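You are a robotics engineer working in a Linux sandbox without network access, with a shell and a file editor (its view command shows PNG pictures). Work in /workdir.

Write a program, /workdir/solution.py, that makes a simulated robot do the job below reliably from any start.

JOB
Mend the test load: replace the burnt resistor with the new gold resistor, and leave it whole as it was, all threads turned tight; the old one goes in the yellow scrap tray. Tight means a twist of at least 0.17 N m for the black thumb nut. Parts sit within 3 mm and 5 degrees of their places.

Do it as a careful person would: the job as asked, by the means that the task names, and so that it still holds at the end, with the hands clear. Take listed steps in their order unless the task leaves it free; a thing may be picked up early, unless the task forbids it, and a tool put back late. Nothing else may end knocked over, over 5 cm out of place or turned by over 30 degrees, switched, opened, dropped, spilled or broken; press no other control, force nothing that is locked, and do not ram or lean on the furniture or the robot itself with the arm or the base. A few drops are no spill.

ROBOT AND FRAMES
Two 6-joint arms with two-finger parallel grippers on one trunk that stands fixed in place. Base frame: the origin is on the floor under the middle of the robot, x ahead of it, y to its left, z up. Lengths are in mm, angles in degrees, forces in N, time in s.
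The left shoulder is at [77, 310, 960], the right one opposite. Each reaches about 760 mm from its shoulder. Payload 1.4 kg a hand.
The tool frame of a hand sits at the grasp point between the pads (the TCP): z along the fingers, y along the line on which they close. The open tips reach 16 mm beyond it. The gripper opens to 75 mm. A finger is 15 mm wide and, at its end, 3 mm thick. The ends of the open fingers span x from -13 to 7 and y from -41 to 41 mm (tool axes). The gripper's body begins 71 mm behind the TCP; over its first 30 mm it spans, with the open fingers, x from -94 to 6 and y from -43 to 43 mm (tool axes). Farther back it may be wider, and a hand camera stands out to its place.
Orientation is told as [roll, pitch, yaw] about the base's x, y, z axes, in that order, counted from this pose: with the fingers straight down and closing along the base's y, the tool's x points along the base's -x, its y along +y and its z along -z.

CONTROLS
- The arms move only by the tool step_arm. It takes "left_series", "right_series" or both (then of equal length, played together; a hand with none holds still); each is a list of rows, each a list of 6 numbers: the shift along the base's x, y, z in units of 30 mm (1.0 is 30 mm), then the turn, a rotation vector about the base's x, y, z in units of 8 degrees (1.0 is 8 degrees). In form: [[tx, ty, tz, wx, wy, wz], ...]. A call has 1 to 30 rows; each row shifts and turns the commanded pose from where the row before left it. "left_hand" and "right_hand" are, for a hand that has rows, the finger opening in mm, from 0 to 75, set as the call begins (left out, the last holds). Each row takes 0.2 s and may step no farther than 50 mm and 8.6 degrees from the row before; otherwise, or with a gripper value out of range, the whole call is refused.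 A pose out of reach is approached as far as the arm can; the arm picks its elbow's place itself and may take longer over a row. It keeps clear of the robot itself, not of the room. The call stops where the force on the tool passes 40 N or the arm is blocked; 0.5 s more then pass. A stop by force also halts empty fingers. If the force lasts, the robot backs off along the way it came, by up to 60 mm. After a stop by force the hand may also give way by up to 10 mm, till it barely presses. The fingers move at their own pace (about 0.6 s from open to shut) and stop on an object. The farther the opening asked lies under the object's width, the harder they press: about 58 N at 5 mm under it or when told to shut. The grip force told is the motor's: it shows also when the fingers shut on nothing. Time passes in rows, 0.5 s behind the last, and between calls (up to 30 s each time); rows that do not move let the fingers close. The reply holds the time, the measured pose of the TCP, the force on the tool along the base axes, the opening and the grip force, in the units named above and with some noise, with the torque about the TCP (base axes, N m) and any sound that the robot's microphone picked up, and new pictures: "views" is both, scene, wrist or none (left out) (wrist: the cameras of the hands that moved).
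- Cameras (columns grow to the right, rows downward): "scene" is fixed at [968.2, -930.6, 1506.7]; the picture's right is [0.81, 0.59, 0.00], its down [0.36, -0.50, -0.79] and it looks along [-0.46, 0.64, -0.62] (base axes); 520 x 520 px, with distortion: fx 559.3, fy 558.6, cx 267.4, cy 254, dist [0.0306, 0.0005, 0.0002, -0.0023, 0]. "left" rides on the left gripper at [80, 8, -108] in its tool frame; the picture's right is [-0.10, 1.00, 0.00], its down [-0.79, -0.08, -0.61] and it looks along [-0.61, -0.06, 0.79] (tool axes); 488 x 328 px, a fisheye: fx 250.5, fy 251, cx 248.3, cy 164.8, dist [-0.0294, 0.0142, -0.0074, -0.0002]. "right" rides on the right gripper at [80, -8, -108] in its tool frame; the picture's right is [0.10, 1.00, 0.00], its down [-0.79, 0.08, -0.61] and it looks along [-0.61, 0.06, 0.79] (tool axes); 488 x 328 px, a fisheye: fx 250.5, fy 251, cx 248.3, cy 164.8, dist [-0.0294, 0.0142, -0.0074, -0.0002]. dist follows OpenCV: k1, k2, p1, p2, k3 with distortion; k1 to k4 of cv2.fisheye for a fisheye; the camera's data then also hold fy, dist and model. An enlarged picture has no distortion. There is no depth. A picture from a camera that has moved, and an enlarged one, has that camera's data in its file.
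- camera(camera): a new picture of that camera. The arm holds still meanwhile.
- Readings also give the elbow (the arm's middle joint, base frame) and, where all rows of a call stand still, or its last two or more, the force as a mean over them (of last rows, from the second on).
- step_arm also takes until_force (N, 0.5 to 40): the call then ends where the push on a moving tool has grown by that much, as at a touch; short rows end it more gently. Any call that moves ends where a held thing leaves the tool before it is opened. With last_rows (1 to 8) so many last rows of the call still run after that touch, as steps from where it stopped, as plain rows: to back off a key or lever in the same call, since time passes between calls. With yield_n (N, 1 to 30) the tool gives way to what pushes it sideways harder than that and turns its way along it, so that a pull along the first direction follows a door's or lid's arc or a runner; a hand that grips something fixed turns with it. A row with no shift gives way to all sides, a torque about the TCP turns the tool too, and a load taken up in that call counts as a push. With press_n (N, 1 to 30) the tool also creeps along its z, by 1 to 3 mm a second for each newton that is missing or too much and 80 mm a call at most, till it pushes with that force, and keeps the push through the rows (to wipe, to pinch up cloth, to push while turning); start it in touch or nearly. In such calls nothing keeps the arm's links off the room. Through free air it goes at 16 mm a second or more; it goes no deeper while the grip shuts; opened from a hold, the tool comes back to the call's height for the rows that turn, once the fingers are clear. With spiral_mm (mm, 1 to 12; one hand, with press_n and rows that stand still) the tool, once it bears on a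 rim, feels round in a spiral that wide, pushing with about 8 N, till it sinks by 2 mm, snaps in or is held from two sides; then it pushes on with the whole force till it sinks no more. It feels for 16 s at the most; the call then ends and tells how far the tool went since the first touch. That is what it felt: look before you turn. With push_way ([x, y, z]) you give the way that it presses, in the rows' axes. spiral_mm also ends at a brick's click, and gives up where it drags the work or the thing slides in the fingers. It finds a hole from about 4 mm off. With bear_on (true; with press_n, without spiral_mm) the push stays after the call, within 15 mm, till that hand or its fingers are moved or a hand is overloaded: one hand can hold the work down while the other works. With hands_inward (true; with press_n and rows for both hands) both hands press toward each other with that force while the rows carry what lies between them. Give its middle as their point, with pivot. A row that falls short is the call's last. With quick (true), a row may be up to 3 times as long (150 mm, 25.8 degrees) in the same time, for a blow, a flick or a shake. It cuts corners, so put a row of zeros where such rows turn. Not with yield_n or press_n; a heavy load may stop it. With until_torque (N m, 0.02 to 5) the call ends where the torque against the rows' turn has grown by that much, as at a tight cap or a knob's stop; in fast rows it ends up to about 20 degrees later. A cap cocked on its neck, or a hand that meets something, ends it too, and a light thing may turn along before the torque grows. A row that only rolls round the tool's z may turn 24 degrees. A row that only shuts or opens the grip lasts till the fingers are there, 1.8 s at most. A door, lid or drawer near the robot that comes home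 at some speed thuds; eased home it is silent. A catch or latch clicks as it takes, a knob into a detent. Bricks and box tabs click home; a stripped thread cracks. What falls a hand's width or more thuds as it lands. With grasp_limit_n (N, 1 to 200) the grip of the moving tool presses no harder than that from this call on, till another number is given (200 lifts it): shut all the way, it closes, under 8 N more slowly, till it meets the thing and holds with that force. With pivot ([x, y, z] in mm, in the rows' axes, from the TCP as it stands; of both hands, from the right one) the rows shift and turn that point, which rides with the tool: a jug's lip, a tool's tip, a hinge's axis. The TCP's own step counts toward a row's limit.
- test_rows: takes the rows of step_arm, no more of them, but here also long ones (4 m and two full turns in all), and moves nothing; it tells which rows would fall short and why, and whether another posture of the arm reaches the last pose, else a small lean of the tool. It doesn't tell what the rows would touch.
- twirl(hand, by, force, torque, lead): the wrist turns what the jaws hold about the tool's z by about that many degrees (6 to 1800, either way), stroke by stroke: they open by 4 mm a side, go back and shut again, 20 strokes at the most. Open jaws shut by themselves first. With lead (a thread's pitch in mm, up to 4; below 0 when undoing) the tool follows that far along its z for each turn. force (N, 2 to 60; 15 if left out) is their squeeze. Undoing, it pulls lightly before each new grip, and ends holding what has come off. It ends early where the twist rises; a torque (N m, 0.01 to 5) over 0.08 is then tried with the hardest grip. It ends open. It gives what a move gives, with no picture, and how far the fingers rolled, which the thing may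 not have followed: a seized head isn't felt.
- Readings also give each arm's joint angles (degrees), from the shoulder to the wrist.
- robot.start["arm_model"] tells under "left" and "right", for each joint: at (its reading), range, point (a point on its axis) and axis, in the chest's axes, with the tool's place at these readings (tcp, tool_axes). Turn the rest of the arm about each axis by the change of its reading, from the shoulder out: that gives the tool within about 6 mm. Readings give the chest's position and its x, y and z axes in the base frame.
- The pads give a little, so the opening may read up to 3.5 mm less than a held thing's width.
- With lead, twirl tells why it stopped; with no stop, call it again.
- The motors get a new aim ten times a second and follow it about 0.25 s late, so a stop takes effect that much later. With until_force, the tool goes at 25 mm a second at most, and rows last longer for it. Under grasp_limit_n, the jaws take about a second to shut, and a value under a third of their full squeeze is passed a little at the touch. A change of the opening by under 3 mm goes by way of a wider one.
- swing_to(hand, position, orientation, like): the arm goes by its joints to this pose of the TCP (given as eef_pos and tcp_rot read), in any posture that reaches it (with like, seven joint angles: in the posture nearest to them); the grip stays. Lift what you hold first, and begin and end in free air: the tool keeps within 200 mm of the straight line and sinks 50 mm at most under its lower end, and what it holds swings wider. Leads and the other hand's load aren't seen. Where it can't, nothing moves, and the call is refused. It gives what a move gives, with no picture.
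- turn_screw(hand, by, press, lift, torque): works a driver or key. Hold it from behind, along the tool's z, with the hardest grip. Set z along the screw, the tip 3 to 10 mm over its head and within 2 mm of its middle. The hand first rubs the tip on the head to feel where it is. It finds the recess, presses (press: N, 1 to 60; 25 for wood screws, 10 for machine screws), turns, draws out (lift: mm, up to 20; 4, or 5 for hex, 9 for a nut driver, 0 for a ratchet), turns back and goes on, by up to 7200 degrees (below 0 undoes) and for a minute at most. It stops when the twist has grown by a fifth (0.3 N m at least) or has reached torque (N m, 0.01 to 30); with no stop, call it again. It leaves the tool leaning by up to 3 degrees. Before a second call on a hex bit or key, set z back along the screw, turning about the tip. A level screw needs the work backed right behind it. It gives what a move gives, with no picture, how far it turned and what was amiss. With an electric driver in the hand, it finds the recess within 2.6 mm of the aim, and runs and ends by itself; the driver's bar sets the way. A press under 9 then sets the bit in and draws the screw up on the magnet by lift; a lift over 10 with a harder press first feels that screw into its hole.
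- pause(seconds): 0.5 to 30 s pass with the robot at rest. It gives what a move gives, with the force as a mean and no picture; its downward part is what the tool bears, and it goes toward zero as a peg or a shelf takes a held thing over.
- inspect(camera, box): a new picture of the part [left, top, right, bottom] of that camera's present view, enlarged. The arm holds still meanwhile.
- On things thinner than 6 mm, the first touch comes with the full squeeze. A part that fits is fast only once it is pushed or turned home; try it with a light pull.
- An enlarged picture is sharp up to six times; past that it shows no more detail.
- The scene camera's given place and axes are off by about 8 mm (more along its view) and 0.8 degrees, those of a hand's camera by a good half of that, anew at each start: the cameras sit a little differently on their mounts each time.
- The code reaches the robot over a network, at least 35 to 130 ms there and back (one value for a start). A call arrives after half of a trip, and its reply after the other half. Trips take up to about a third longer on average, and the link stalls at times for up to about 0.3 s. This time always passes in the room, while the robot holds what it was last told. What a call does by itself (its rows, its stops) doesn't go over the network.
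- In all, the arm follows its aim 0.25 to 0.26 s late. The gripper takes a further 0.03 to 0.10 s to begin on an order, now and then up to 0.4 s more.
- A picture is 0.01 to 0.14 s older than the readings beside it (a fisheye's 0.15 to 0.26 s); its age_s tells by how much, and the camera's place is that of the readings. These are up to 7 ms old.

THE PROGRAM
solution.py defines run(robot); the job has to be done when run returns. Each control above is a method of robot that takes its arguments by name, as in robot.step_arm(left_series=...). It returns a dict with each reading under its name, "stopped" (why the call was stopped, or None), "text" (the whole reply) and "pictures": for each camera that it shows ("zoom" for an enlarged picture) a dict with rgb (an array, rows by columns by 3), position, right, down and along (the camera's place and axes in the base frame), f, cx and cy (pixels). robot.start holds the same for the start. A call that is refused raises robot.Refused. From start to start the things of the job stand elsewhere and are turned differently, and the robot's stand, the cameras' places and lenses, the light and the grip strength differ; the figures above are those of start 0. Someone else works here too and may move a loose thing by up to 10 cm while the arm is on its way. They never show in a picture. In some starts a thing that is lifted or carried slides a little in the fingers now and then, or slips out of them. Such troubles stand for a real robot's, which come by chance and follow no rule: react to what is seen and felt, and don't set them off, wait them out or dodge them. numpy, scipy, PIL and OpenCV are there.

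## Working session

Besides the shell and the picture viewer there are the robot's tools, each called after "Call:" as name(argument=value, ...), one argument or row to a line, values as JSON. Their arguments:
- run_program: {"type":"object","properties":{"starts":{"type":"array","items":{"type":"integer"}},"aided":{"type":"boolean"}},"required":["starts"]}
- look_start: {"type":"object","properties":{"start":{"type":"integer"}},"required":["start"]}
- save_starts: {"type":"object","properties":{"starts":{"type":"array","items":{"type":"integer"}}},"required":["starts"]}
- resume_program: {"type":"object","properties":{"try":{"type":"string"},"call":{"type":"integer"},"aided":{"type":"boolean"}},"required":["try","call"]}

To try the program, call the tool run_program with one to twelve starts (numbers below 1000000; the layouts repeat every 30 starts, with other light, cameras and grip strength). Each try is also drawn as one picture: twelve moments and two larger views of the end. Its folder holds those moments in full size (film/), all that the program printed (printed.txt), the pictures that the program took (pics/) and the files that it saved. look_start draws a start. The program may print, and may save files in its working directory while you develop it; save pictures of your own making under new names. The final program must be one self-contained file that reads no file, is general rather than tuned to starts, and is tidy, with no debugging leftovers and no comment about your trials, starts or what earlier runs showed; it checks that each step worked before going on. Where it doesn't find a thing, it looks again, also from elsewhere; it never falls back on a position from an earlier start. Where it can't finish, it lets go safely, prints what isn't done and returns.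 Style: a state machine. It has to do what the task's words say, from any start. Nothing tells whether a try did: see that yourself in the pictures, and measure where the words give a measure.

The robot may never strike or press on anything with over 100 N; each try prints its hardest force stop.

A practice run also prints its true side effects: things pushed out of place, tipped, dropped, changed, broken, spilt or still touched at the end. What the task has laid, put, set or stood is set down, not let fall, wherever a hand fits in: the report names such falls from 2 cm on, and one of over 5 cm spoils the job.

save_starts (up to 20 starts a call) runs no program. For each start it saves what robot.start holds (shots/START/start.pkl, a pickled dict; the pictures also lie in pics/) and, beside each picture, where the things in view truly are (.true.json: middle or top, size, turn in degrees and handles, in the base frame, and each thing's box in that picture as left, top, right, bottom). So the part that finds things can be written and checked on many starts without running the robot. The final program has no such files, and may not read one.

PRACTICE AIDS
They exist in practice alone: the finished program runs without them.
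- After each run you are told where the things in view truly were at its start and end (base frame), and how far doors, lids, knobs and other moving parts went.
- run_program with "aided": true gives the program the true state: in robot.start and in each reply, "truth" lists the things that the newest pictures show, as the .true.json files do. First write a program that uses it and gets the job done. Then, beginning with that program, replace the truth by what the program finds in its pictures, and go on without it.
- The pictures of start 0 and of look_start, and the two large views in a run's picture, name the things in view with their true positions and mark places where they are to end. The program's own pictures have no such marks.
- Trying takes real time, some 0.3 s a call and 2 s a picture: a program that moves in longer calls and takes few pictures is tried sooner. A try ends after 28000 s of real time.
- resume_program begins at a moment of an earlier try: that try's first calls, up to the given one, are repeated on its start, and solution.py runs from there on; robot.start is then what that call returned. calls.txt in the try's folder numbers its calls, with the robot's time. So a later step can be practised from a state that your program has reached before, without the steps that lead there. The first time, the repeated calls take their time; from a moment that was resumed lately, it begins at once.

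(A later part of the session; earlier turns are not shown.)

Call:
run_program(
  starts=[0,1,3,4,7,9,10,13,22,24,25,29],
  aided=true,
)

```text
start 0: the program ran to its end; ended at 692 s after 431 calls; force stops 0; side effects: none; picture: runs/014_start0/film.png
truly, at the start (base frame, mm): black heat sink middle [460.0, 0.0, 844.0], turned -90.0 degrees; red vented cover middle [460.0, 0.0, 864.0], turned -90.0 degrees; gold resistor middle [460.0, 42.0, 826.0], turned -90.0 degrees; gold resistor middle [545.0, 171.0, 816.0], turned -128.0 degrees; gold resistor middle [460.0, -42.0, 826.0], turned -90.0 degrees; black thumb nut middle [460.0, 72.0, 863.0], turned -90.0 degrees; black thumb nut middle [460.0, -72.0, 863.0], turned -90.0 degrees; burnt resistor middle [460.0, 0.0, 826.0], turned -90.0 degrees; scrap tray top [460.0, -175.0, 812.0], turned -90.0 degrees; yellow scrap tray middle [460.0, -175.0, 821.0], turned -90.0 degrees; test load case middle [460.0, 0.0, 835.0], turned -90.0 degrees; teal kit board middle [450.0, 0.0, 806.0], turned -90.0 degrees; tester contact arm middle [650.0, 444.0, 834.0], turned to -40.0 degrees (shut -40.0, open 0.0); coin cell tester middle [640.0, 420.0, 811.0], turned -90.0 degrees; coin cell marked A middle [615.0, 300.0, 802.0], turned 30.0 degrees; coin cell marked B middle [603.0, 264.0, 802.0], turned 30.0 degrees
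truly, at the end (base frame, mm): black heat sink middle [433.0, 215.0, 816.0], turned 0.0 degrees; red vented cover middle [460.0, 340.0, 812.0], turned -90.0 degrees; gold resistor middle [460.0, 41.0, 826.0], turned -90.0 degrees; gold resistor middle [460.0, -1.0, 826.0], turned -89.0 degrees; gold resistor middle [460.0, -43.0, 826.0], turned -90.0 degrees; black thumb nut middle [458.0, 131.0, 815.0], turned -76.0 degrees; black thumb nut middle [504.0, 129.0, 815.0], turned -48.0 degrees; burnt resistor middle [461.0, -182.0, 822.0], turned -135.0 degrees; scrap tray top [460.0, -175.0, 812.0], turned -90.0 degrees; yellow scrap tray middle [460.0, -175.0, 821.0], turned -90.0 degrees; coin cell marked B middle [603.0, 264.0, 802.0], turned 30.0 degrees; test load case middle [460.0, -1.0, 835.0], turned -90.0 degrees; teal kit board middle [450.0, 0.0, 806.0], turned -90.0 degrees; coin cell marked C middle [615.0, 228.0, 802.0], turned 30.0 degrees; coin cell marked A middle [615.0, 300.0, 802.0], turned 30.0 degrees; test load leaflet middle [446.0, -579.0, 933.0], turned -90.0 degrees
truly, parts that move: tester contact arm turns from -40 (shut) to 0 (open) degrees: -40 at the start, -40 to -40 on the way, -40 at the end; development board RESET button slides from 0 (shut) to 1 (open) mm: -0 at the start, -0 to -0 on the way, -0 at the end; power source slide switch slides from 0 (shut) to 3 (open) mm: 0 at the start, 0 to 0 on the way, 0 at the end
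Could not fit the new resistor: there is no way to take hold of the new resistor
Could not fit the new resistor: there is no way to take hold of the new resistor
Could not fit the new resistor: there is no way to take hold of the new resistor
Could not fit the new resistor: there is no way to take hold of the new resistor
Could not fit the new resistor: there is no way to take hold of the new resistor
Could not fit the new resistor: there is no way to take hold of the new resistor
Not done: fit the new resistor; fit the heat sink; fit the cover; fit the left thumb nut; fit the right thumb nut; take the hand clear

start 1: the program ran to its end; ended at 562 s after 326 calls; force stops 0; side effects: none; picture: runs/014_start1/film.png
truly, at the start (base frame, mm): black heat sink middle [410.0, -50.0, 844.0], turned -90.0 degrees; red vented cover middle [410.0, -50.0, 864.0], turned -90.0 degrees; gold resistor middle [410.0, -8.0, 826.0], turned -90.0 degrees; gold resistor middle [495.0, 137.0, 815.0], turned -34.0 degrees; gold resistor middle [410.0, -92.0, 826.0], turned -90.0 degrees; black thumb nut middle [410.0, 22.0, 863.0], turned -90.0 degrees; black thumb nut middle [410.0, -122.0, 863.0], turned -90.0 degrees; burnt resistor middle [410.0, -50.0, 826.0], turned -90.0 degrees; scrap tray top [410.0, -225.0, 812.0], turned -90.0 degrees; yellow scrap tray middle [410.0, -225.0, 821.0], turned -90.0 degrees; test load case middle [410.0, -50.0, 835.0], turned -90.0 degrees; teal kit board middle [400.0, -50.0, 806.0], turned -90.0 degrees; coin cell marked B middle [553.0, 214.0, 802.0], turned 30.0 degrees; coin cell marked A middle [565.0, 250.0, 802.0], turned 30.0 degrees; coin cell tester middle [590.0, 370.0, 811.0], turned -90.0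 degrees; coin cell marked C middle [565.0, 178.0, 802.0], turned 30.0 degrees
truly, at the end (base frame, mm): black heat sink middle [410.0, 423.0, 808.0], turned 0.0 degrees; red vented cover middle [405.0, 293.0, 812.0], turned -90.0 degrees; gold resistor middle [409.0, -9.0, 826.0], turned -90.0 degrees; gold resistor middle [496.0, 137.0, 815.0], turned -33.0 degrees; gold resistor middle [409.0, -93.0, 826.0], turned -90.0 degrees; black thumb nut middle [407.0, 80.0, 815.0], turned 31.0 degrees; black thumb nut middle [359.0, 82.0, 815.0], turned 1.0 degrees; burnt resistor middle [408.0, -234.0, 822.0], turned -151.0 degrees; scrap tray top [410.0, -225.0, 812.0], turned -90.0 degrees; coin cell marked C middle [565.0, 178.0, 802.0], turned 30.0 degrees; coin cell marked B middle [553.0, 214.0, 802.0], turned 30.0 degrees; coin cell marked A middle [565.0, 250.0, 802.0], turned 30.0 degrees; test load case middle [409.0, -51.0, 835.0], turned -90.0 degrees; bronze pocket drive middle [670.0, 240.0, 804.0], turned -78.0 degrees; teal kit board middle [400.0, -50.0, 806.0], turned -90.0 degrees; mini USB plug middle [696.0, 24.0, 811.0], turned -178.0 degrees
truly, parts that move: BTN0 button slides from 0 (shut) to 1 (open) mm: -0 at the start, -0 to -0 on the way, -0 at the end; power source slide switch slides from 0 (shut) to 3 (open) mm: 0 at the start, 0 to 0 on the way, 0 at the end; BTN1 button slides from 0 (shut) to 1 (open) mm: -0 at the start, -0 to -0 on the way, -0 at the end; development board RESET button slides from 0 (shut) to 1 (open) mm: -0 at the start, -0 to -0 on the way, -0 at the end; tester contact arm turns from -40 (shut) to 0 (open) degrees: -40 at the start, -40 to -40 on the way, -40 at the end
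Could not fit the new resistor: a pose on the way is out of reach
Could not fit the new resistor: a pose on the way is out of reach
Could not fit the new resistor: a pose on the way is out of reach
Could not fit the new resistor: a pose on the way is out of reach
Could not fit the new resistor: a pose on the way is out of reach
Could not fit the new resistor: a pose on the way is out of reach
Could not fit the new resistor: a pose on the way is out of reach
Not done: fit the new resistor; fit the heat sink; fit the cover; fit the left thumb nut; fit the right thumb nut; take the hand clear

start 3: the program ran to its end; ended at 1164 s after 724 calls; force stops 0; side effects: none; picture: runs/014_start3/film.png
truly, at the start (base frame, mm): black heat sink middle [410.0, 100.0, 844.0], turned -90.0 degrees; red vented cover middle [410.0, 100.0, 864.0], turned -90.0 degrees; gold resistor middle [410.0, 142.0, 826.0], turned -90.0 degrees; gold resistor middle [323.0, 258.0, 818.0], turned 82.0 degrees; gold resistor middle [410.0, 58.0, 826.0], turned -90.0 degrees; black thumb nut middle [410.0, 172.0, 863.0], turned -90.0 degrees; black thumb nut middle [410.0, 28.0, 863.0], turned -90.0 degrees; burnt resistor middle [410.0, 100.0, 826.0], turned -90.0 degrees; scrap tray top [410.0, -75.0, 812.0], turned -90.0 degrees; test load case middle [410.0, 100.0, 835.0], turned -90.0 degrees; teal kit board middle [400.0, 100.0, 806.0], turned -90.0 degrees; yellow scrap tray middle [410.0, -75.0, 821.0], turned -90.0 degrees; coin cell marked C middle [565.0, 328.0, 802.0], turned 30.0 degrees; flux pen middle [526.0, -286.0, 806.0], turned -88.0 degrees; coin cell marked B middle [553.0, 364.0, 802.0], turned 30.0 degrees; flux brush middle [581.0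, -154.0, 806.0], turned -10.0 degrees
truly, at the end (base frame, mm): black heat sink middle [410.0, 100.0, 844.0], turned -91.0 degrees; red vented cover middle [411.0, 99.0, 864.0], turned -90.0 degrees; gold resistor middle [411.0, 142.0, 826.0], turned -90.0 degrees; gold resistor middle [410.0, 100.0, 826.0], turned -90.0 degrees; gold resistor middle [410.0, 58.0, 826.0], turned -90.0 degrees; black thumb nut middle [411.0, 172.0, 863.0], turned 38.0 degrees; black thumb nut middle [410.0, 28.0, 863.0], turned -102.0 degrees; burnt resistor middle [409.0, -79.0, 822.0], turned -135.0 degrees; scrap tray top [410.0, -75.0, 812.0], turned -90.0 degrees; test load case middle [410.0, 100.0, 835.0], turned -90.0 degrees; teal kit board middle [400.0, 100.0, 806.0], turned -90.0 degrees; test load leaflet middle [397.0, -454.0, 933.0], turned -89.0 degrees; yellow scrap tray middle [410.0, -75.0, 821.0], turned -90.0 degrees; coin cell marked C middle [565.0, 328.0, 802.0], turned 30.0 degrees; flux pen middle [526.0, -286.0, 806.0], turned -88.0 degrees; coin cell marked B middle [553.0, 364.0, 802.0], turned 30.0 degrees
truly, parts that move: tester contact arm turns from -40 (shut) to 0 (open) degrees: -40 at the start, -40 to -40 on the way, -40 at the end
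Could not fit the left thumb nut: the fingers lost the nut
Could not fit the left thumb nut: the arm was stopped: stopped in row 2 (left hand): the held thing left the tool; the commanded pose is now the measured one
The test load is mended.

start 4: the program ran to its end; ended at 797 s after 562 calls; force stops 0; side effects: none; picture: runs/014_start4/film.png
truly, at the start (base frame, mm): black heat sink middle [510.0, 150.0, 844.0], turned -90.0 degrees; red vented cover middle [510.0, 150.0, 864.0], turned -90.0 degrees; gold resistor middle [510.0, 192.0, 826.0], turned -90.0 degrees; gold resistor middle [430.0, 177.0, 818.0], turned 30.0 degrees; gold resistor middle [510.0, 108.0, 826.0], turned -90.0 degrees; black thumb nut middle [510.0, 222.0, 863.0], turned -90.0 degrees; black thumb nut middle [510.0, 78.0, 863.0], turned -90.0 degrees; burnt resistor middle [510.0, 150.0, 826.0], turned -90.0 degrees; scrap tray top [510.0, -25.0, 812.0], turned -90.0 degrees; test load leaflet middle [488.0, -409.0, 933.0], turned -91.0 degrees; test load case middle [510.0, 150.0, 835.0], turned -90.0 degrees; teal kit board middle [500.0, 150.0, 806.0], turned -90.0 degrees; flux pen middle [626.0, -235.0, 806.0], turned -88.0 degrees; yellow scrap tray middle [510.0, -25.0, 821.0], turned -90.0 degrees; blue heat mat middle [700.0, -235.0, 801.0], turned -90.0 degrees; blue repair board middle [705.0, -235.0, 804.0], turned -90.0 degrees
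truly, at the end (base frame, mm): black heat sink middle [508.0, 336.0, 816.0], turned 1.0 degrees; red vented cover middle [497.0, 490.0, 812.0], turned -90.0 degrees; gold resistor middle [511.0, 191.0, 826.0], turned -90.0 degrees; gold resistor middle [457.0, 634.0, 810.0], turned -90.0 degrees; gold resistor middle [511.0, 107.0, 826.0], turned -90.0 degrees; black thumb nut middle [510.0, 280.0, 815.0], turned -99.0 degrees; black thumb nut middle [464.0, 283.0, 815.0], turned 7.0 degrees; burnt resistor middle [516.0, -28.0, 822.0], turned -120.0 degrees; scrap tray top [511.0, -25.0, 812.0], turned -90.0 degrees; test load leaflet middle [488.0, -409.0, 933.0], turned -91.0 degrees; tester contact arm middle [699.0, 594.0, 834.0], turned to -40.0 degrees (shut -40.0, open 0.0); coin cell tester middle [690.0, 570.0, 811.0], turned -90.0 degrees; coin cell marked A middle [665.0, 450.0, 802.0], turned 30.0 degrees; coin cell marked C middle [665.0, 378.0, 802.0], turned 30.0 degrees; flux pen middle [626.0, -235.0, 806.0], turned -88.0 degrees; memory stick middle [797.0, 604.0, 804.0], turned -11.0 degrees
truly, parts that move: tester contact arm turns from -40 (shut) to 0 (open) degrees: -40 at the start, -40 to -40 on the way, -40 at the end; power source slide switch slides from 0 (shut) to 3 (open) mm: 0 at the start, 0 to 0 on the way, 0 at the end
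Could not fit the new resistor: the resistor does not snap in
Could not fit the new resistor: the resistor does not snap in
Could not fit the new resistor: the resistor does not snap in
Could not fit the new resistor: the resistor does not snap in
Could not fit the new resistor: the resistor does not snap in
Could not fit the new resistor: the resistor does not snap in
Could not fit the new resistor: the resistor does not snap in
Not done: fit the new resistor; fit the heat sink; fit the cover; fit the left thumb nut; fit the right thumb nut; take the hand clear

start 7: the program ran to its end; ended at 872 s after 647 calls; force stops 0; side effects: none; picture: runs/014_start7/film.png
truly, at the start (base frame, mm): black heat sink middle [410.0, 0.0, 844.0], turned -90.0 degrees; red vented cover middle [410.0, 0.0, 864.0], turned -90.0 degrees; gold resistor middle [410.0, 42.0, 826.0], turned -90.0 degrees; gold resistor middle [354.0, 118.0, 818.0], turned -108.0 degrees; gold resistor middle [410.0, -42.0, 826.0], turned -90.0 degrees; black thumb nut middle [410.0, 72.0, 863.0], turned -90.0 degrees; black thumb nut middle [410.0, -72.0, 863.0], turned -90.0 degrees; burnt resistor middle [410.0, 0.0, 826.0], turned -90.0 degrees; scrap tray top [456.0, -155.0, 812.0], turned 99.0 degrees; test load case middle [410.0, 0.0, 835.0], turned -90.0 degrees; teal kit board middle [400.0, 0.0, 806.0], turned -90.0 degrees; yellow scrap tray middle [456.0, -155.0, 821.0], turned 99.0 degrees; coin cell marked B middle [553.0, 264.0, 802.0], turned 30.0 degrees; coin cell marked A middle [565.0, 300.0, 802.0], turned 30.0 degrees; coin cell marked C middle [565.0, 228.0, 802.0], turned 30.0 degrees; coin cell tester middle [590.0, 420.0, 811.0], turned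 -90.0 degrees
truly, at the end (base frame, mm): black heat sink middle [386.0, 177.0, 816.0], turned 0.0 degrees; red vented cover middle [391.0, 339.0, 812.0], turned -90.0 degrees; gold resistor middle [411.0, 41.0, 826.0], turned -90.0 degrees; gold resistor middle [411.0, -1.0, 826.0], turned -90.0 degrees; gold resistor middle [411.0, -43.0, 826.0], turned -90.0 degrees; black thumb nut middle [416.0, 131.0, 815.0], turned 64.0 degrees; black thumb nut middle [330.0, -120.0, 815.0], turned -12.0 degrees; burnt resistor middle [459.0, -163.0, 822.0], turned -141.0 degrees; scrap tray top [457.0, -156.0, 812.0], turned 99.0 degrees; test load leaflet middle [395.0, -560.0, 933.0], turned -90.0 degrees; yellow scrap tray middle [457.0, -156.0, 821.0], turned 99.0 degrees; test load case middle [411.0, -1.0, 835.0], turned -90.0 degrees; coin cell marked B middle [553.0, 264.0, 802.0], turned 30.0 degrees; teal kit board middle [401.0, -1.0, 806.0], turned -90.0 degrees; coin cell marked C middle [565.0, 228.0, 802.0], turned 30.0 degrees; coin cell marked A middle [565.0, 300.0, 802.0], turned 30.0 degrees
truly, parts that move: development board RESET button slides from 0 (shut) to 1 (open) mm: -0 at the start, -0 to -0 on the way, -0 at the end; BTN0 button slides from 0 (shut) to 1 (open) mm: -0 at the start, -0 to -0 on the way, -0 at the end; power source slide switch slides from 0 (shut) to 3 (open) mm: 0 at the start, 0 to 0 on the way, 0 at the end; tester contact arm turns from -40 (shut) to 0 (open) degrees: -40 at the start, -40 to -40 on the way, -40 at the end; BTN1 button slides from 0 (shut) to 1 (open) mm: -0 at the start, -0 to -0 on the way, -0 at the end
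Could not put the burnt resistor in the scrap tray: the arm was stopped: stopped in row 7 (left hand): the held thing left the tool; the commanded pose is now the measured one
Could not put the burnt resistor in the scrap tray: the burnt resistor does not show where it should be
Could not fit the new resistor: the resistor does not snap in
Could not fit the new resistor: the resistor does not snap in
Could not fit the new resistor: the resistor does not snap in
Could not fit the new resistor: the resistor does not snap in
Could not fit the new resistor: the resistor does not snap in
Could not fit the new resistor: the resistor does not snap in
Could not fit the new resistor: there is no way to take hold of the new resistor
Not done: fit the new resistor; fit the heat sink; fit the cover; fit the left thumb nut; fit the right thumb nut; take the hand clear

start 9: the program ran to its end; ended at 527 s after 358 calls; force stops 0; side effects: none; picture: runs/014_start9/film.png
truly, at the start (base frame, mm): black heat sink middle [460.0, 0.0, 844.0], turned -90.0 degrees; red vented cover middle [460.0, 0.0, 864.0], turned -90.0 degrees; gold resistor middle [460.0, 42.0, 826.0], turned -90.0 degrees; gold resistor middle [505.0, 256.0, 814.0], turned -130.0 degrees; black thumb nut middle [460.0, 72.0, 863.0], turned -90.0 degrees; black thumb nut middle [460.0, -72.0, 863.0], turned -90.0 degrees; burnt resistor middle [460.0, 0.0, 826.0], turned -90.0 degrees; scrap tray top [460.0, -175.0, 812.0], turned -90.0 degrees; yellow scrap tray middle [460.0, -175.0, 821.0], turned -90.0 degrees; test load case middle [460.0, 0.0, 835.0], turned -90.0 degrees; teal kit board middle [450.0, 0.0, 806.0], turned -90.0 degrees; coin cell marked B middle [603.0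, 264.0, 802.0], turned 30.0 degrees; coin cell marked A middle [615.0, 300.0, 802.0], turned 30.0 degrees; coin cell marked C middle [615.0, 228.0, 802.0], turned 30.0 degrees; coin cell tester middle [640.0, 420.0, 811.0], turned -90.0 degrees; tester contact arm middle [650.0, 444.0, 834.0], turned to -40.0 degrees (shut -40.0, open 0.0)
truly, at the end (base frame, mm): black heat sink middle [460.0, 0.0, 844.0], turned -90.0 degrees; red vented cover middle [460.0, 0.0, 864.0], turned -90.0 degrees; gold resistor middle [460.0, 42.0, 826.0], turned -90.0 degrees; gold resistor middle [505.0, 257.0, 814.0], turned -129.0 degrees; gold resistor middle [460.0, -42.0, 826.0], turned -90.0 degrees; black thumb nut middle [459.0, 132.0, 815.0], turned 39.0 degrees; black thumb nut middle [343.0, 87.0, 812.0], turned -90.0 degrees; burnt resistor middle [460.0, 0.0, 826.0], turned -90.0 degrees; scrap tray top [460.0, -175.0, 812.0], turned -90.0 degrees; teal kit board middle [450.0, 0.0, 806.0], turned -90.0 degrees; test load case middle [460.0, 0.0, 835.0], turned -90.0 degrees; yellow scrap tray middle [460.0, -175.0, 821.0], turned -90.0 degrees; coin cell marked C middle [615.0, 228.0, 802.0], turned 30.0 degrees; coin cell marked B middle [603.0, 264.0, 802.0], turned 30.0 degrees; coin cell marked A middle [615.0, 300.0, 802.0], turned 30.0 degrees; test load leaflet middle [439.0, -594.0, 933.0], turned -87.0 degrees
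truly, parts that move: tester contact arm turns from -40 (shut) to 0 (open) degrees: -40 at the start, -40 to -40 on the way, -40 at the end; power source slide switch slides from 0 (shut) to 3 (open) mm: 0 at the start, 0 to 0 on the way, 0 at the end; development board RESET button slides from 0 (shut) to 1 (open) mm: -0 at the start, -0 to -0 on the way, -0 at the end
Could not take off the right thumb nut: the nut does not come off
Could not take off the right thumb nut: there is no place to put the right thumb nut
Could not take off the right thumb nut: there is no place to put the right thumb nut
Could not take off the right thumb nut: there is no place to put the right thumb nut
Could not take off the right thumb nut: there is no place to put the right thumb nut
Could not take off the right thumb nut: there is no place to put the right thumb nut
Could not take off the right thumb nut: there is no place to put the right thumb nut
Not done: take off the right thumb nut; take off the cover; find the burnt resistor; take out the heat sink; read the labels; put the burnt resistor in the scrap tray; fit the new resistor; fit the heat sink; fit the cover; fit the left thumb nut; fit the right thumb nut; take the hand clear

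start 10: the program ran to its end; ended at 617 s after 375 calls; force stops 0; side effects: none; picture: runs/014_start10/film.png
truly, at the start (base frame, mm): black heat sink middle [360.0, 100.0, 844.0], turned -90.0 degrees; red vented cover middle [360.0, 100.0, 864.0], turned -90.0 degrees; gold resistor middle [360.0, 142.0, 826.0], turned -90.0 degrees; gold resistor middle [288.0, 320.0, 818.0], turned -78.0 degrees; black thumb nut middle [360.0, 172.0, 863.0], turned -90.0 degrees; black thumb nut middle [360.0, 28.0, 863.0], turned -90.0 degrees; burnt resistor middle [360.0, 100.0, 826.0], turned -90.0 degrees; scrap tray top [360.0, -75.0, 812.0], turned -90.0 degrees; flux pen middle [476.0, -285.0, 806.0], turned -88.0 degrees; blue heat mat middle [550.0, -285.0, 801.0], turned -90.0 degrees; blue repair board middle [555.0, -285.0, 804.0], turned -90.0 degrees; flux brush middle [531.0, -153.0, 806.0], turned -10.0 degrees; clogged fume filter middle [680.0, -272.0, 882.0], turned -90.0 degrees; soldering iron cord middle [608.0, -453.0, 807.0]; fume fan middle [700.0, -272.0, 869.0], turned -90.0 degrees; alcohol dispenser middle [640.0, -135.0, 842.0], turned -90.0 degrees
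truly, at the end (base frame, mm): black heat sink middle [339.0, 275.0, 816.0], turned 0.0 degrees; red vented cover middle [375.0, 441.0, 812.0], turned -90.0 degrees; gold resistor middle [360.0, 142.0, 826.0], turned -90.0 degrees; gold resistor middle [360.0, 100.0, 826.0], turned -89.0 degrees; gold resistor middle [360.0, 58.0, 826.0], turned -90.0 degrees; black thumb nut middle [361.0, 231.0, 815.0], turned 1.0 degrees; black thumb nut middle [411.0, 231.0, 815.0], turned 13.0 degrees; burnt resistor middle [358.0, -79.0, 822.0], turned -135.0 degrees; scrap tray top [360.0, -75.0, 812.0], turned -90.0 degrees; flux pen middle [476.0, -285.0, 806.0], turned -88.0 degrees; blue heat mat middle [550.0, -285.0, 801.0], turned -90.0 degrees; blue repair board middle [555.0, -285.0, 804.0], turned -90.0 degrees; flux brush middle [531.0, -153.0, 806.0], turned -10.0 degrees; clogged fume filter middle [680.0, -272.0, 882.0], turned -90.0 degrees; soldering iron cord middle [608.0, -453.0, 807.0]; fume fan middle [700.0, -272.0, 869.0], turned -90.0 degrees
truly, parts that move: fume fan switch turns from -12 (shut) to 12 (open) degrees: -12 at the start, -12 to -12 on the way, -12 at the end
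Could not fit the new resistor: there is no way to take hold of the new resistor
Could not fit the new resistor: there is no way to take hold of the new resistor
Could not fit the new resistor: there is no way to take hold of the new resistor
Could not fit the new resistor: there is no way to take hold of the new resistor
Could not fit the new resistor: there is no way to take hold of the new resistor
Could not fit the new resistor: there is no way to take hold of the new resistor
Not done: fit the new resistor; fit the heat sink; fit the cover; fit the left thumb nut; fit the right thumb nut; take the hand clear

start 13: the program ran to its end; ended at 679 s after 456 calls; force stops 0; side effects: none; picture: runs/014_start13/film.png
truly, at the start (base frame, mm): black heat sink middle [460.0, 50.0, 844.0], turned -90.0 degrees; red vented cover middle [460.0, 50.0, 864.0], turned -90.0 degrees; gold resistor middle [460.0, 92.0, 826.0], turned -90.0 degrees; gold resistor middle [480.0, 242.0, 818.0], turned -38.0 degrees; gold resistor middle [460.0, 8.0, 826.0], turned -90.0 degrees; black thumb nut middle [460.0, 122.0, 863.0], turned -90.0 degrees; black thumb nut middle [460.0, -22.0, 863.0], turned -90.0 degrees; burnt resistor middle [460.0, 50.0, 826.0], turned -90.0 degrees; scrap tray top [469.0, -121.0, 812.0], turned -112.0 degrees; test load case middle [460.0, 50.0, 835.0], turned -90.0 degrees; teal kit board middle [450.0, 50.0, 806.0], turned -90.0 degrees; yellow scrap tray middle [469.0, -121.0, 821.0], turned -112.0 degrees; coin cell marked C middle [615.0, 278.0, 802.0], turned 30.0 degrees; coin cell marked B middle [603.0, 314.0, 802.0], turned 30.0 degrees; coin cell marked A middle [615.0, 350.0, 802.0], turned 30.0 degrees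; test load leaflet middle [440.0, -474.0, 933.0], turned -94.0 degrees
truly, at the end (base frame, mm): black heat sink middle [459.0, 519.0, 808.0], turned 0.0 degrees; red vented cover middle [460.0, 389.0, 812.0], turned -90.0 degrees; gold resistor middle [385.0, 238.0, 818.0], turned -90.0 degrees; gold resistor middle [460.0, 49.0, 826.0], turned -90.0 degrees; gold resistor middle [460.0, 7.0, 826.0], turned -90.0 degrees; black thumb nut middle [448.0, 181.0, 815.0], turned 26.0 degrees; black thumb nut middle [499.0, 177.0, 815.0], turned -81.0 degrees; burnt resistor middle [454.0, -121.0, 822.0], turned -143.0 degrees; scrap tray top [469.0, -121.0, 812.0], turned -112.0 degrees; test load case middle [460.0, 49.0, 835.0], turned -90.0 degrees; teal kit board middle [450.0, 50.0, 806.0], turned -90.0 degrees; coin cell marked B middle [603.0, 314.0, 802.0], turned 30.0 degrees; coin cell marked C middle [615.0, 278.0, 802.0], turned 30.0 degrees; coin cell marked A middle [615.0, 350.0, 802.0], turned 30.0 degrees; test load leaflet middle [440.0, -474.0, 933.0], turned -94.0 degrees; coin cell tester middle [640.0, 470.0, 811.0], turned -90.0 degrees
truly, parts that move: coin cell clip spring slides from 0 (shut) to 1 (open) mm: -0 at the start, -0 to -0 on the way, -0 at the end; power source slide switch slides from 0 (shut) to 3 (open) mm: 0 at the start, 0 to 0 on the way, 0 at the end; BTN1 button slides from 0 (shut) to 1 (open) mm: -0 at the start, -0 to -0 on the way, -0 at the end; BTN0 button slides from 0 (shut) to 1 (open) mm: -0 at the start, -0 to -0 on the way, -0 at the end; tester contact arm turns from -40 (shut) to 0 (open) degrees: -40 at the start, -40 to -40 on the way, -40 at the end
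Could not fit the new resistor: there is no way to take hold of the new resistor
Could not fit the new resistor: the case does not show where it should be
Could not fit the new resistor: the case does not show where it should be
Could not fit the new resistor: the case does not show where it should be
Could not fit the new resistor: the case does not show where it should be
Could not fit the new resistor: the case does not show where it should be
Could not fit the new resistor: the case does not show where it should be
Not done: fit the new resistor; fit the heat sink; fit the cover; fit the left thumb nut; fit the right thumb nut; take the hand clear

start 22: the program ran to its end; ended at 1230 s after 796 calls; force stops 0; side effects: none; picture: runs/014_start22/film.png
truly, at the start (base frame, mm): black heat sink middle [410.0, 150.0, 844.0], turned -90.0 degrees; red vented cover middle [410.0, 150.0, 864.0], turned -90.0 degrees; gold resistor middle [410.0, 192.0, 826.0], turned -90.0 degrees; gold resistor middle [433.0, 295.0, 818.0], turned 89.0 degrees; gold resistor middle [410.0, 108.0, 826.0], turned -90.0 degrees; black thumb nut middle [410.0, 222.0, 863.0], turned -90.0 degrees; black thumb nut middle [410.0, 78.0, 863.0], turned -90.0 degrees; burnt resistor middle [410.0, 150.0, 826.0], turned -90.0 degrees; scrap tray top [410.0, -25.0, 812.0], turned -90.0 degrees; test load leaflet middle [387.0, -382.0, 933.0], turned -89.0 degrees; test load case middle [410.0, 150.0, 835.0], turned -90.0 degrees; teal kit board middle [400.0, 150.0, 806.0], turned -90.0 degrees; yellow scrap tray middle [410.0, -25.0, 821.0], turned -90.0 degrees; coin cell marked C middle [565.0, 378.0, 802.0], turned 30.0 degrees; coin cell marked B middle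 [553.0, 414.0, 802.0], turned 30.0 degrees; flux pen middle [526.0, -235.0, 806.0], turned -88.0 degrees
truly, at the end (base frame, mm): black heat sink middle [410.0, 151.0, 844.0], turned -90.0 degrees; red vented cover middle [411.0, 149.0, 864.0], turned -90.0 degrees; gold resistor middle [411.0, 192.0, 826.0], turned -90.0 degrees; gold resistor middle [411.0, 150.0, 826.0], turned -89.0 degrees; gold resistor middle [410.0, 108.0, 826.0], turned -90.0 degrees; black thumb nut middle [411.0, 222.0, 863.0], turned 56.0 degrees; black thumb nut middle [410.0, 78.0, 863.0], turned 56.0 degrees; burnt resistor middle [412.0, -28.0, 822.0], turned -120.0 degrees; scrap tray top [410.0, -25.0, 812.0], turned -90.0 degrees; test load case middle [411.0, 150.0, 835.0], turned -90.0 degrees; teal kit board middle [400.0, 150.0, 806.0], turned -90.0 degrees; test load leaflet middle [387.0, -382.0, 933.0], turned -89.0 degrees; yellow scrap tray middle [410.0, -25.0, 821.0], turned -90.0 degrees; coin cell marked C middle [565.0, 378.0, 802.0], turned 30.0 degrees; coin cell marked B middle [553.0, 414.0, 802.0], turned 30.0 degrees; dark red radio development board middle [698.0, 155.0, 808.0], turned 2.0 degrees
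truly, parts that move: power source slide switch slides from 0 (shut) to 3 (open) mm: 0 at the start, 0 to 0 on the way, 0 at the end; tester contact arm turns from -40 (shut) to 0 (open) degrees: -40 at the start, -40 to -40 on the way, -40 at the end
The test load is mended.

start 24: the program ran to its end; ended at 786 s after 570 calls; force stops 0; side effects: none; picture: runs/014_start24/film.png
truly, at the start (base frame, mm): black heat sink middle [460.0, 0.0, 844.0], turned -90.0 degrees; red vented cover middle [460.0, 0.0, 864.0], turned -90.0 degrees; gold resistor middle [460.0, 42.0, 826.0], turned -90.0 degrees; gold resistor middle [480.0, 297.0, 810.0], turned -91.0 degrees; gold resistor middle [460.0, -42.0, 826.0], turned -90.0 degrees; black thumb nut middle [460.0, 72.0, 863.0], turned -90.0 degrees; black thumb nut middle [460.0, -72.0, 863.0], turned -90.0 degrees; burnt resistor middle [460.0, 0.0, 826.0], turned -90.0 degrees; scrap tray top [460.0, -175.0, 812.0], turned -90.0 degrees; yellow scrap tray middle [460.0, -175.0, 821.0], turned -90.0 degrees; test load case middle [460.0, 0.0, 835.0], turned -90.0 degrees; teal kit board middle [450.0, 0.0, 806.0], turned -90.0 degrees; coin cell marked B middle [603.0, 264.0, 802.0], turned 30.0 degrees; coin cell marked A middle [615.0, 300.0, 802.0], turned 30.0 degrees; coin cell marked C middle [615.0, 228.0, 802.0], turned 30.0 degrees; test load leaflet middle [450.0, -514.0, 933.0], turned -89.0 degrees
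truly, at the end (base frame, mm): black heat sink middle [435.0, 185.0, 816.0], turned 0.0 degrees; red vented cover middle [458.0, 424.0, 812.0], turned -90.0 degrees; gold resistor middle [461.0, 41.0, 826.0], turned -90.0 degrees; gold resistor middle [429.0, 277.0, 810.0], turned -90.0 degrees; gold resistor middle [461.0, -43.0, 826.0], turned -90.0 degrees; black thumb nut middle [462.0, 131.0, 815.0], turned -102.0 degrees; black thumb nut middle [513.0, 127.0, 815.0], turned -33.0 degrees; burnt resistor middle [469.0, -180.0, 822.0], turned -135.0 degrees; scrap tray top [461.0, -176.0, 812.0], turned -90.0 degrees; coin cell marked B middle [603.0, 264.0, 802.0], turned 30.0 degrees; coin cell marked A middle [615.0, 300.0, 802.0], turned 30.0 degrees; coin cell marked C middle [615.0, 228.0, 802.0], turned 30.0 degrees; coin cell tester middle [640.0, 420.0, 811.0], turned -90.0 degrees; tester contact arm middle [650.0, 444.0, 834.0], turned to -40.0 degrees (shut -40.0, open 0.0); test load case middle [461.0, -1.0, 835.0], turned -90.0 degrees; teal kit board middle [450.0, -1.0, 806.0], turned -90.0 degrees
truly, parts that move: tester contact arm turns from -40 (shut) to 0 (open) degrees: -40 at the start, -40 to -40 on the way, -40 at the end; BTN1 button slides from 0 (shut) to 1 (open) mm: -0 at the start, -0 to -0 on the way, -0 at the end; BTN0 button slides from 0 (shut) to 1 (open) mm: -0 at the start, -0 to -0 on the way, -0 at the end
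Could not fit the new resistor: the resistor does not snap in
Could not fit the new resistor: the resistor does not snap in
Could not fit the new resistor: the resistor does not snap in
Could not fit the new resistor: the resistor does not snap in
Could not fit the new resistor: the resistor does not snap in
Could not fit the new resistor: the resistor does not snap in
Could not fit the new resistor: the resistor does not snap in
Not done: fit the new resistor; fit the heat sink; fit the cover; fit the left thumb nut; fit the right thumb nut; take the hand clear

start 25: the program ran to its end; ended at 1379 s after 1042 calls; force stops 0; side effects: none; picture: runs/014_start25/film.png
truly, at the start (base frame, mm): black heat sink middle [510.0, 100.0, 844.0], turned -90.0 degrees; red vented cover middle [510.0, 100.0, 864.0], turned -90.0 degrees; gold resistor middle [510.0, 142.0, 826.0], turned -90.0 degrees; gold resistor middle [410.0, 36.0, 817.0], turned 72.0 degrees; gold resistor middle [510.0, 58.0, 826.0], turned -90.0 degrees; black thumb nut middle [510.0, 172.0, 863.0], turned -90.0 degrees; black thumb nut middle [510.0, 28.0, 863.0], turned -90.0 degrees; burnt resistor middle [510.0, 100.0, 826.0], turned -90.0 degrees; scrap tray top [510.0, -75.0, 812.0], turned -90.0 degrees; test load leaflet middle [480.0, -449.0, 933.0], turned -91.0 degrees; yellow scrap tray middle [510.0, -75.0, 821.0], turned -90.0 degrees; test load case middle [510.0, 100.0, 835.0], turned -90.0 degrees; teal kit board middle [500.0, 100.0, 806.0], turned -90.0 degrees; flux pen middle [626.0, -285.0, 806.0], turned -88.0 degrees; blue heat mat middle [700.0, -285.0, 801.0], turned -90.0 degrees; blue repair board middle [705.0, -285.0, 804.0], turned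 -90.0 degrees
truly, at the end (base frame, mm): black heat sink middle [509.0, 100.0, 844.0], turned -90.0 degrees; red vented cover middle [509.0, 99.0, 864.0], turned -90.0 degrees; gold resistor middle [510.0, 141.0, 826.0], turned -90.0 degrees; gold resistor middle [510.0, 99.0, 826.0], turned -90.0 degrees; gold resistor middle [510.0, 57.0, 826.0], turned -90.0 degrees; black thumb nut middle [510.0, 171.0, 868.0], turned -91.0 degrees; black thumb nut middle [558.0, 227.0, 815.0], turned 12.0 degrees; burnt resistor middle [512.0, -81.0, 822.0], turned -120.0 degrees; scrap tray top [510.0, -75.0, 812.0], turned -90.0 degrees; test load case middle [510.0, 99.0, 835.0], turned -90.0 degrees; teal kit board middle [500.0, 100.0, 806.0], turned -90.0 degrees; test load leaflet middle [480.0, -449.0, 933.0], turned -91.0 degrees; coin cell marked C middle [665.0, 328.0, 802.0], turned 30.0 degrees; yellow scrap tray middle [510.0, -75.0, 821.0], turned -90.0 degrees; coin cell marked B middle [653.0, 364.0, 802.0], turned 30.0 degrees; coin cell marked A middle [665.0, 400.0, 802.0], turned 30.0 degrees
truly, parts that move: development board RESET button slides from 0 (shut) to 1 (open) mm: -0 at the start, -0 to -0 on the way, -0 at the end; BTN0 button slides from 0 (shut) to 1 (open) mm: -0 at the start, -0 to -0 on the way, -0 at the end; power source slide switch slides from 0 (shut) to 3 (open) mm: 0 at the start, 0 to 0 on the way, 0 at the end; coin cell clip spring slides from 0 (shut) to 1 (open) mm: -0 at the start, -0 to -0 on the way, -0 at the end; tester contact arm turns from -40 (shut) to 0 (open) degrees: -40 at the start, -40 to -40 on the way, -40 at the end
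Could not fit the left thumb nut: the nut is not on its stud
Could not fit the left thumb nut: the nut is not on its stud
Could not fit the left thumb nut: the nut is not on its stud
Could not fit the left thumb nut: the nut is not on its stud
Could not fit the left thumb nut: the nut is not on its stud
Could not fit the left thumb nut: the nut is not on its stud
Not done: fit the left thumb nut; fit the right thumb nut; take the hand clear

start 29: the program ran to its end; ended at 1159 s after 730 calls; force stops 0; side effects: none; picture: runs/014_start29/film.png
truly, at the start (base frame, mm): black heat sink middle [360.0, 150.0, 844.0], turned -90.0 degrees; red vented cover middle [360.0, 150.0, 864.0], turned -90.0 degrees; gold resistor middle [360.0, 192.0, 826.0], turned -90.0 degrees; gold resistor middle [312.0, 284.0, 818.0], turned 74.0 degrees; gold resistor middle [360.0, 108.0, 826.0], turned -90.0 degrees; black thumb nut middle [360.0, 222.0, 863.0], turned -90.0 degrees; black thumb nut middle [360.0, 78.0, 863.0], turned -90.0 degrees; burnt resistor middle [360.0, 150.0, 826.0], turned -90.0 degrees; scrap tray top [360.0, -25.0, 812.0], turned -90.0 degrees; flux pen middle [476.0, -235.0, 806.0], turned -88.0 degrees; blue heat mat middle [550.0, -235.0, 801.0], turned -90.0 degrees; blue repair board middle [555.0, -235.0, 804.0], turned -90.0 degrees; soldering iron cord middle [608.0, -403.0, 807.0]; clogged fume filter middle [680.0, -222.0, 882.0], turned -90.0 degrees; flux brush middle [531.0, -103.0, 806.0], turned -10.0 degrees; test load leaflet middle [343.0, -432.0, 933.0], turned -89.0 degrees
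truly, at the end (base frame, mm): black heat sink middle [361.0, 150.0, 844.0], turned -90.0 degrees; red vented cover middle [361.0, 149.0, 864.0], turned -90.0 degrees; gold resistor middle [361.0, 192.0, 826.0], turned -90.0 degrees; gold resistor middle [361.0, 150.0, 826.0], turned -89.0 degrees; gold resistor middle [360.0, 108.0, 826.0], turned -90.0 degrees; black thumb nut middle [361.0, 222.0, 863.0], turned 45.0 degrees; black thumb nut middle [360.0, 78.0, 863.0], turned 39.0 degrees; burnt resistor middle [361.0, -28.0, 822.0], turned -135.0 degrees; scrap tray top [361.0, -25.0, 812.0], turned -90.0 degrees; flux pen middle [476.0, -235.0, 806.0], turned -88.0 degrees; blue heat mat middle [550.0, -235.0, 801.0], turned -90.0 degrees; blue repair board middle [555.0, -235.0, 804.0], turned -90.0 degrees; soldering iron cord middle [608.0, -403.0, 807.0]; clogged fume filter middle [680.0, -222.0, 882.0], turned -90.0 degrees; test load case middle [361.0, 150.0, 835.0], turned -90.0 degrees; teal kit board middle [350.0, 150.0, 806.0], turned -90.0 degrees
truly, parts that move: fume fan switch turns from -12 (shut) to 12 (open) degrees: -12 at the start, -12 to -12 on the way, -12 at the end
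The test load is mended.
```

```bash
cd /workdir
cat > dev/st.sh <<'E'
#!/bin/sh
# dev/st.sh RUN pattern : state/sound/print lines
grep -E "STATE|SOUND|PRINT|STOP" /workdir/runs/$1/log.txt | grep -v "STATE begin" | awk -v p="$2" 'index($0,p){f=1} f' | sed 's/ | /|/; s/STATE //' | cut -c1-${3:-90}
E
chmod +x dev/st.sh; for s in 0 10 13; do echo == $s; dev/st.sh 014_start$s "fit the new" | head -28; done
```

```text
== 0
[337 572.3] put_in|fit the new resistor tries 0.25
[339 575.8] approach|fit the new resistor tries 0.25
[344 582.1] grasp|fit the new resistor tries 0.25
[349 589.6] lift|fit the new resistor tries 0.25
[353 594.1] carry|fit the new resistor tries 0.25
[355 598.2] insert|fit the new resistor tries 0.25
[382 628.8] SOUND snap|['heard: snap']
[384 630.8] press_home|fit the new resistor tries 0.25
[384 630.8] let_go|fit the new resistor tries 0.25
[387 634.6] put_in|fit the new resistor tries 0.5
[393 641.8] plan_hold|fit the new resistor tries 0.5
[393 641.8] PRINT Could not fit the new resistor: there is no way to take hold of the new 
[393 641.8] recover|fit the new resistor tries 1.5
[395 644.3] put_in|fit the new resistor tries 1.75
[400 650.9] plan_hold|fit the new resistor tries 1.75
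[400 650.9] PRINT Could not fit the new resistor: there is no way to take hold of the new 
[400 650.9] recover|fit the new resistor tries 2.75
[402 653.5] put_in|fit the new resistor tries 3.0
[407 659.9] plan_hold|fit the new resistor tries 3.0
[407 659.9] PRINT Could not fit the new resistor: there is no way to take hold of the new 
[407 659.9] recover|fit the new resistor tries 4.0
[409 662.5] put_in|fit the new resistor tries 4.25
[414 669.3] plan_hold|fit the new resistor tries 4.25
[414 669.3] PRINT Could not fit the new resistor: there is no way to take hold of the new 
[414 669.3] recover|fit the new resistor tries 5.25
[416 671.8] put_in|fit the new resistor tries 5.5
[421 678.1] plan_hold|fit the new resistor tries 5.5
[421 678.1] PRINT Could not fit the new resistor: there is no way to take hold of the new 
== 10
[282 493.4] put_in|fit the new resistor tries 0.25
[284 497.4] approach|fit the new resistor tries 0.25
[289 503.3] grasp|fit the new resistor tries 0.25
[298 518.3] lift|fit the new resistor tries 0.25
[302 522.9] carry|fit the new resistor tries 0.25
[304 526.9] insert|fit the new resistor tries 0.25
[319 544.5] SOUND snap|['heard: snap']
[320 545.6] press_home|fit the new resistor tries 0.25
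[320 545.6] let_go|fit the new resistor tries 0.25
[323 549.5] put_in|fit the new resistor tries 0.5
[327 552.2] approach|fit the new resistor tries 0.5
[332 559.3] put_in|fit the new resistor tries 0.75
[337 565.6] plan_hold|fit the new resistor tries 0.75
[337 565.6] PRINT Could not fit the new resistor: there is no way to take hold of the new 
[337 565.6] recover|fit the new resistor tries 1.75
[339 568.3] put_in|fit the new resistor tries 2.0
[344 574.9] plan_hold|fit the new resistor tries 2.0
[344 574.9] PRINT Could not fit the new resistor: there is no way to take hold of the new 
[344 574.9] recover|fit the new resistor tries 3.0
[346 577.6] put_in|fit the new resistor tries 3.25
[351 584.1] plan_hold|fit the new resistor tries 3.25
[351 584.1] PRINT Could not fit the new resistor: there is no way to take hold of the new 
[351 584.1] recover|fit the new resistor tries 4.25
[353 586.8] put_in|fit the new resistor tries 4.5
[358 593.2] plan_hold|fit the new resistor tries 4.5
[358 593.2] PRINT Could not fit the new resistor: there is no way to take hold of the new 
[358 593.2] recover|fit the new resistor tries 5.5
[360 595.9] put_in|fit the new resistor tries 5.75
== 13
[316 523.3] put_in|fit the new resistor tries 0.25
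[318 527.1] approach|fit the new resistor tries 0.25
[323 534.6] grasp|fit the new resistor tries 0.25
[329 543.9] lift|fit the new resistor tries 0.25
[333 548.3] carry|fit the new resistor tries 0.25
[335 552.4] insert|fit the new resistor tries 0.25
[347 564.0] SOUND snap|['heard: snap']
[349 566.0] press_home|fit the new resistor tries 0.25
[349 566.0] let_go|fit the new resistor tries 0.25
[352 569.8] put_in|fit the new resistor tries 0.5
[361 578.8] plan_hold|fit the new resistor tries 0.5
[361 578.8] PRINT Could not fit the new resistor: there is no way to take hold of the new 
[361 578.8] recover|fit the new resistor tries 1.5
[364 582.5] put_in|fit the new resistor tries 1.75
[369 588.5] plan_hold|fit the new resistor tries 1.75
[369 588.5] approach|fit the new resistor tries 1.75
[372 595.3] put_in|fit the new resistor tries 2.0
[380 602.2] approach|fit the new resistor tries 2.0
[385 609.6] grasp|fit the new resistor tries 2.0
[390 617.1] lift|fit the new resistor tries 2.0
[391 618.1] SOUND pop|['heard: pop']
[394 621.5] carry|fit the new resistor tries 2.0
[396 623.9] insert|fit the new resistor tries 2.0
[398 623.9] PRINT Could not fit the new resistor: the case does not show where it should b
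[398 623.9] recover|fit the new resistor tries 3.0
[403 629.6] carry|fit the new resistor tries 3.0
[405 631.2] insert|fit the new resistor tries 3.0
[407 631.2] PRINT Could not fit the new resistor: the case does not show where it should b
```

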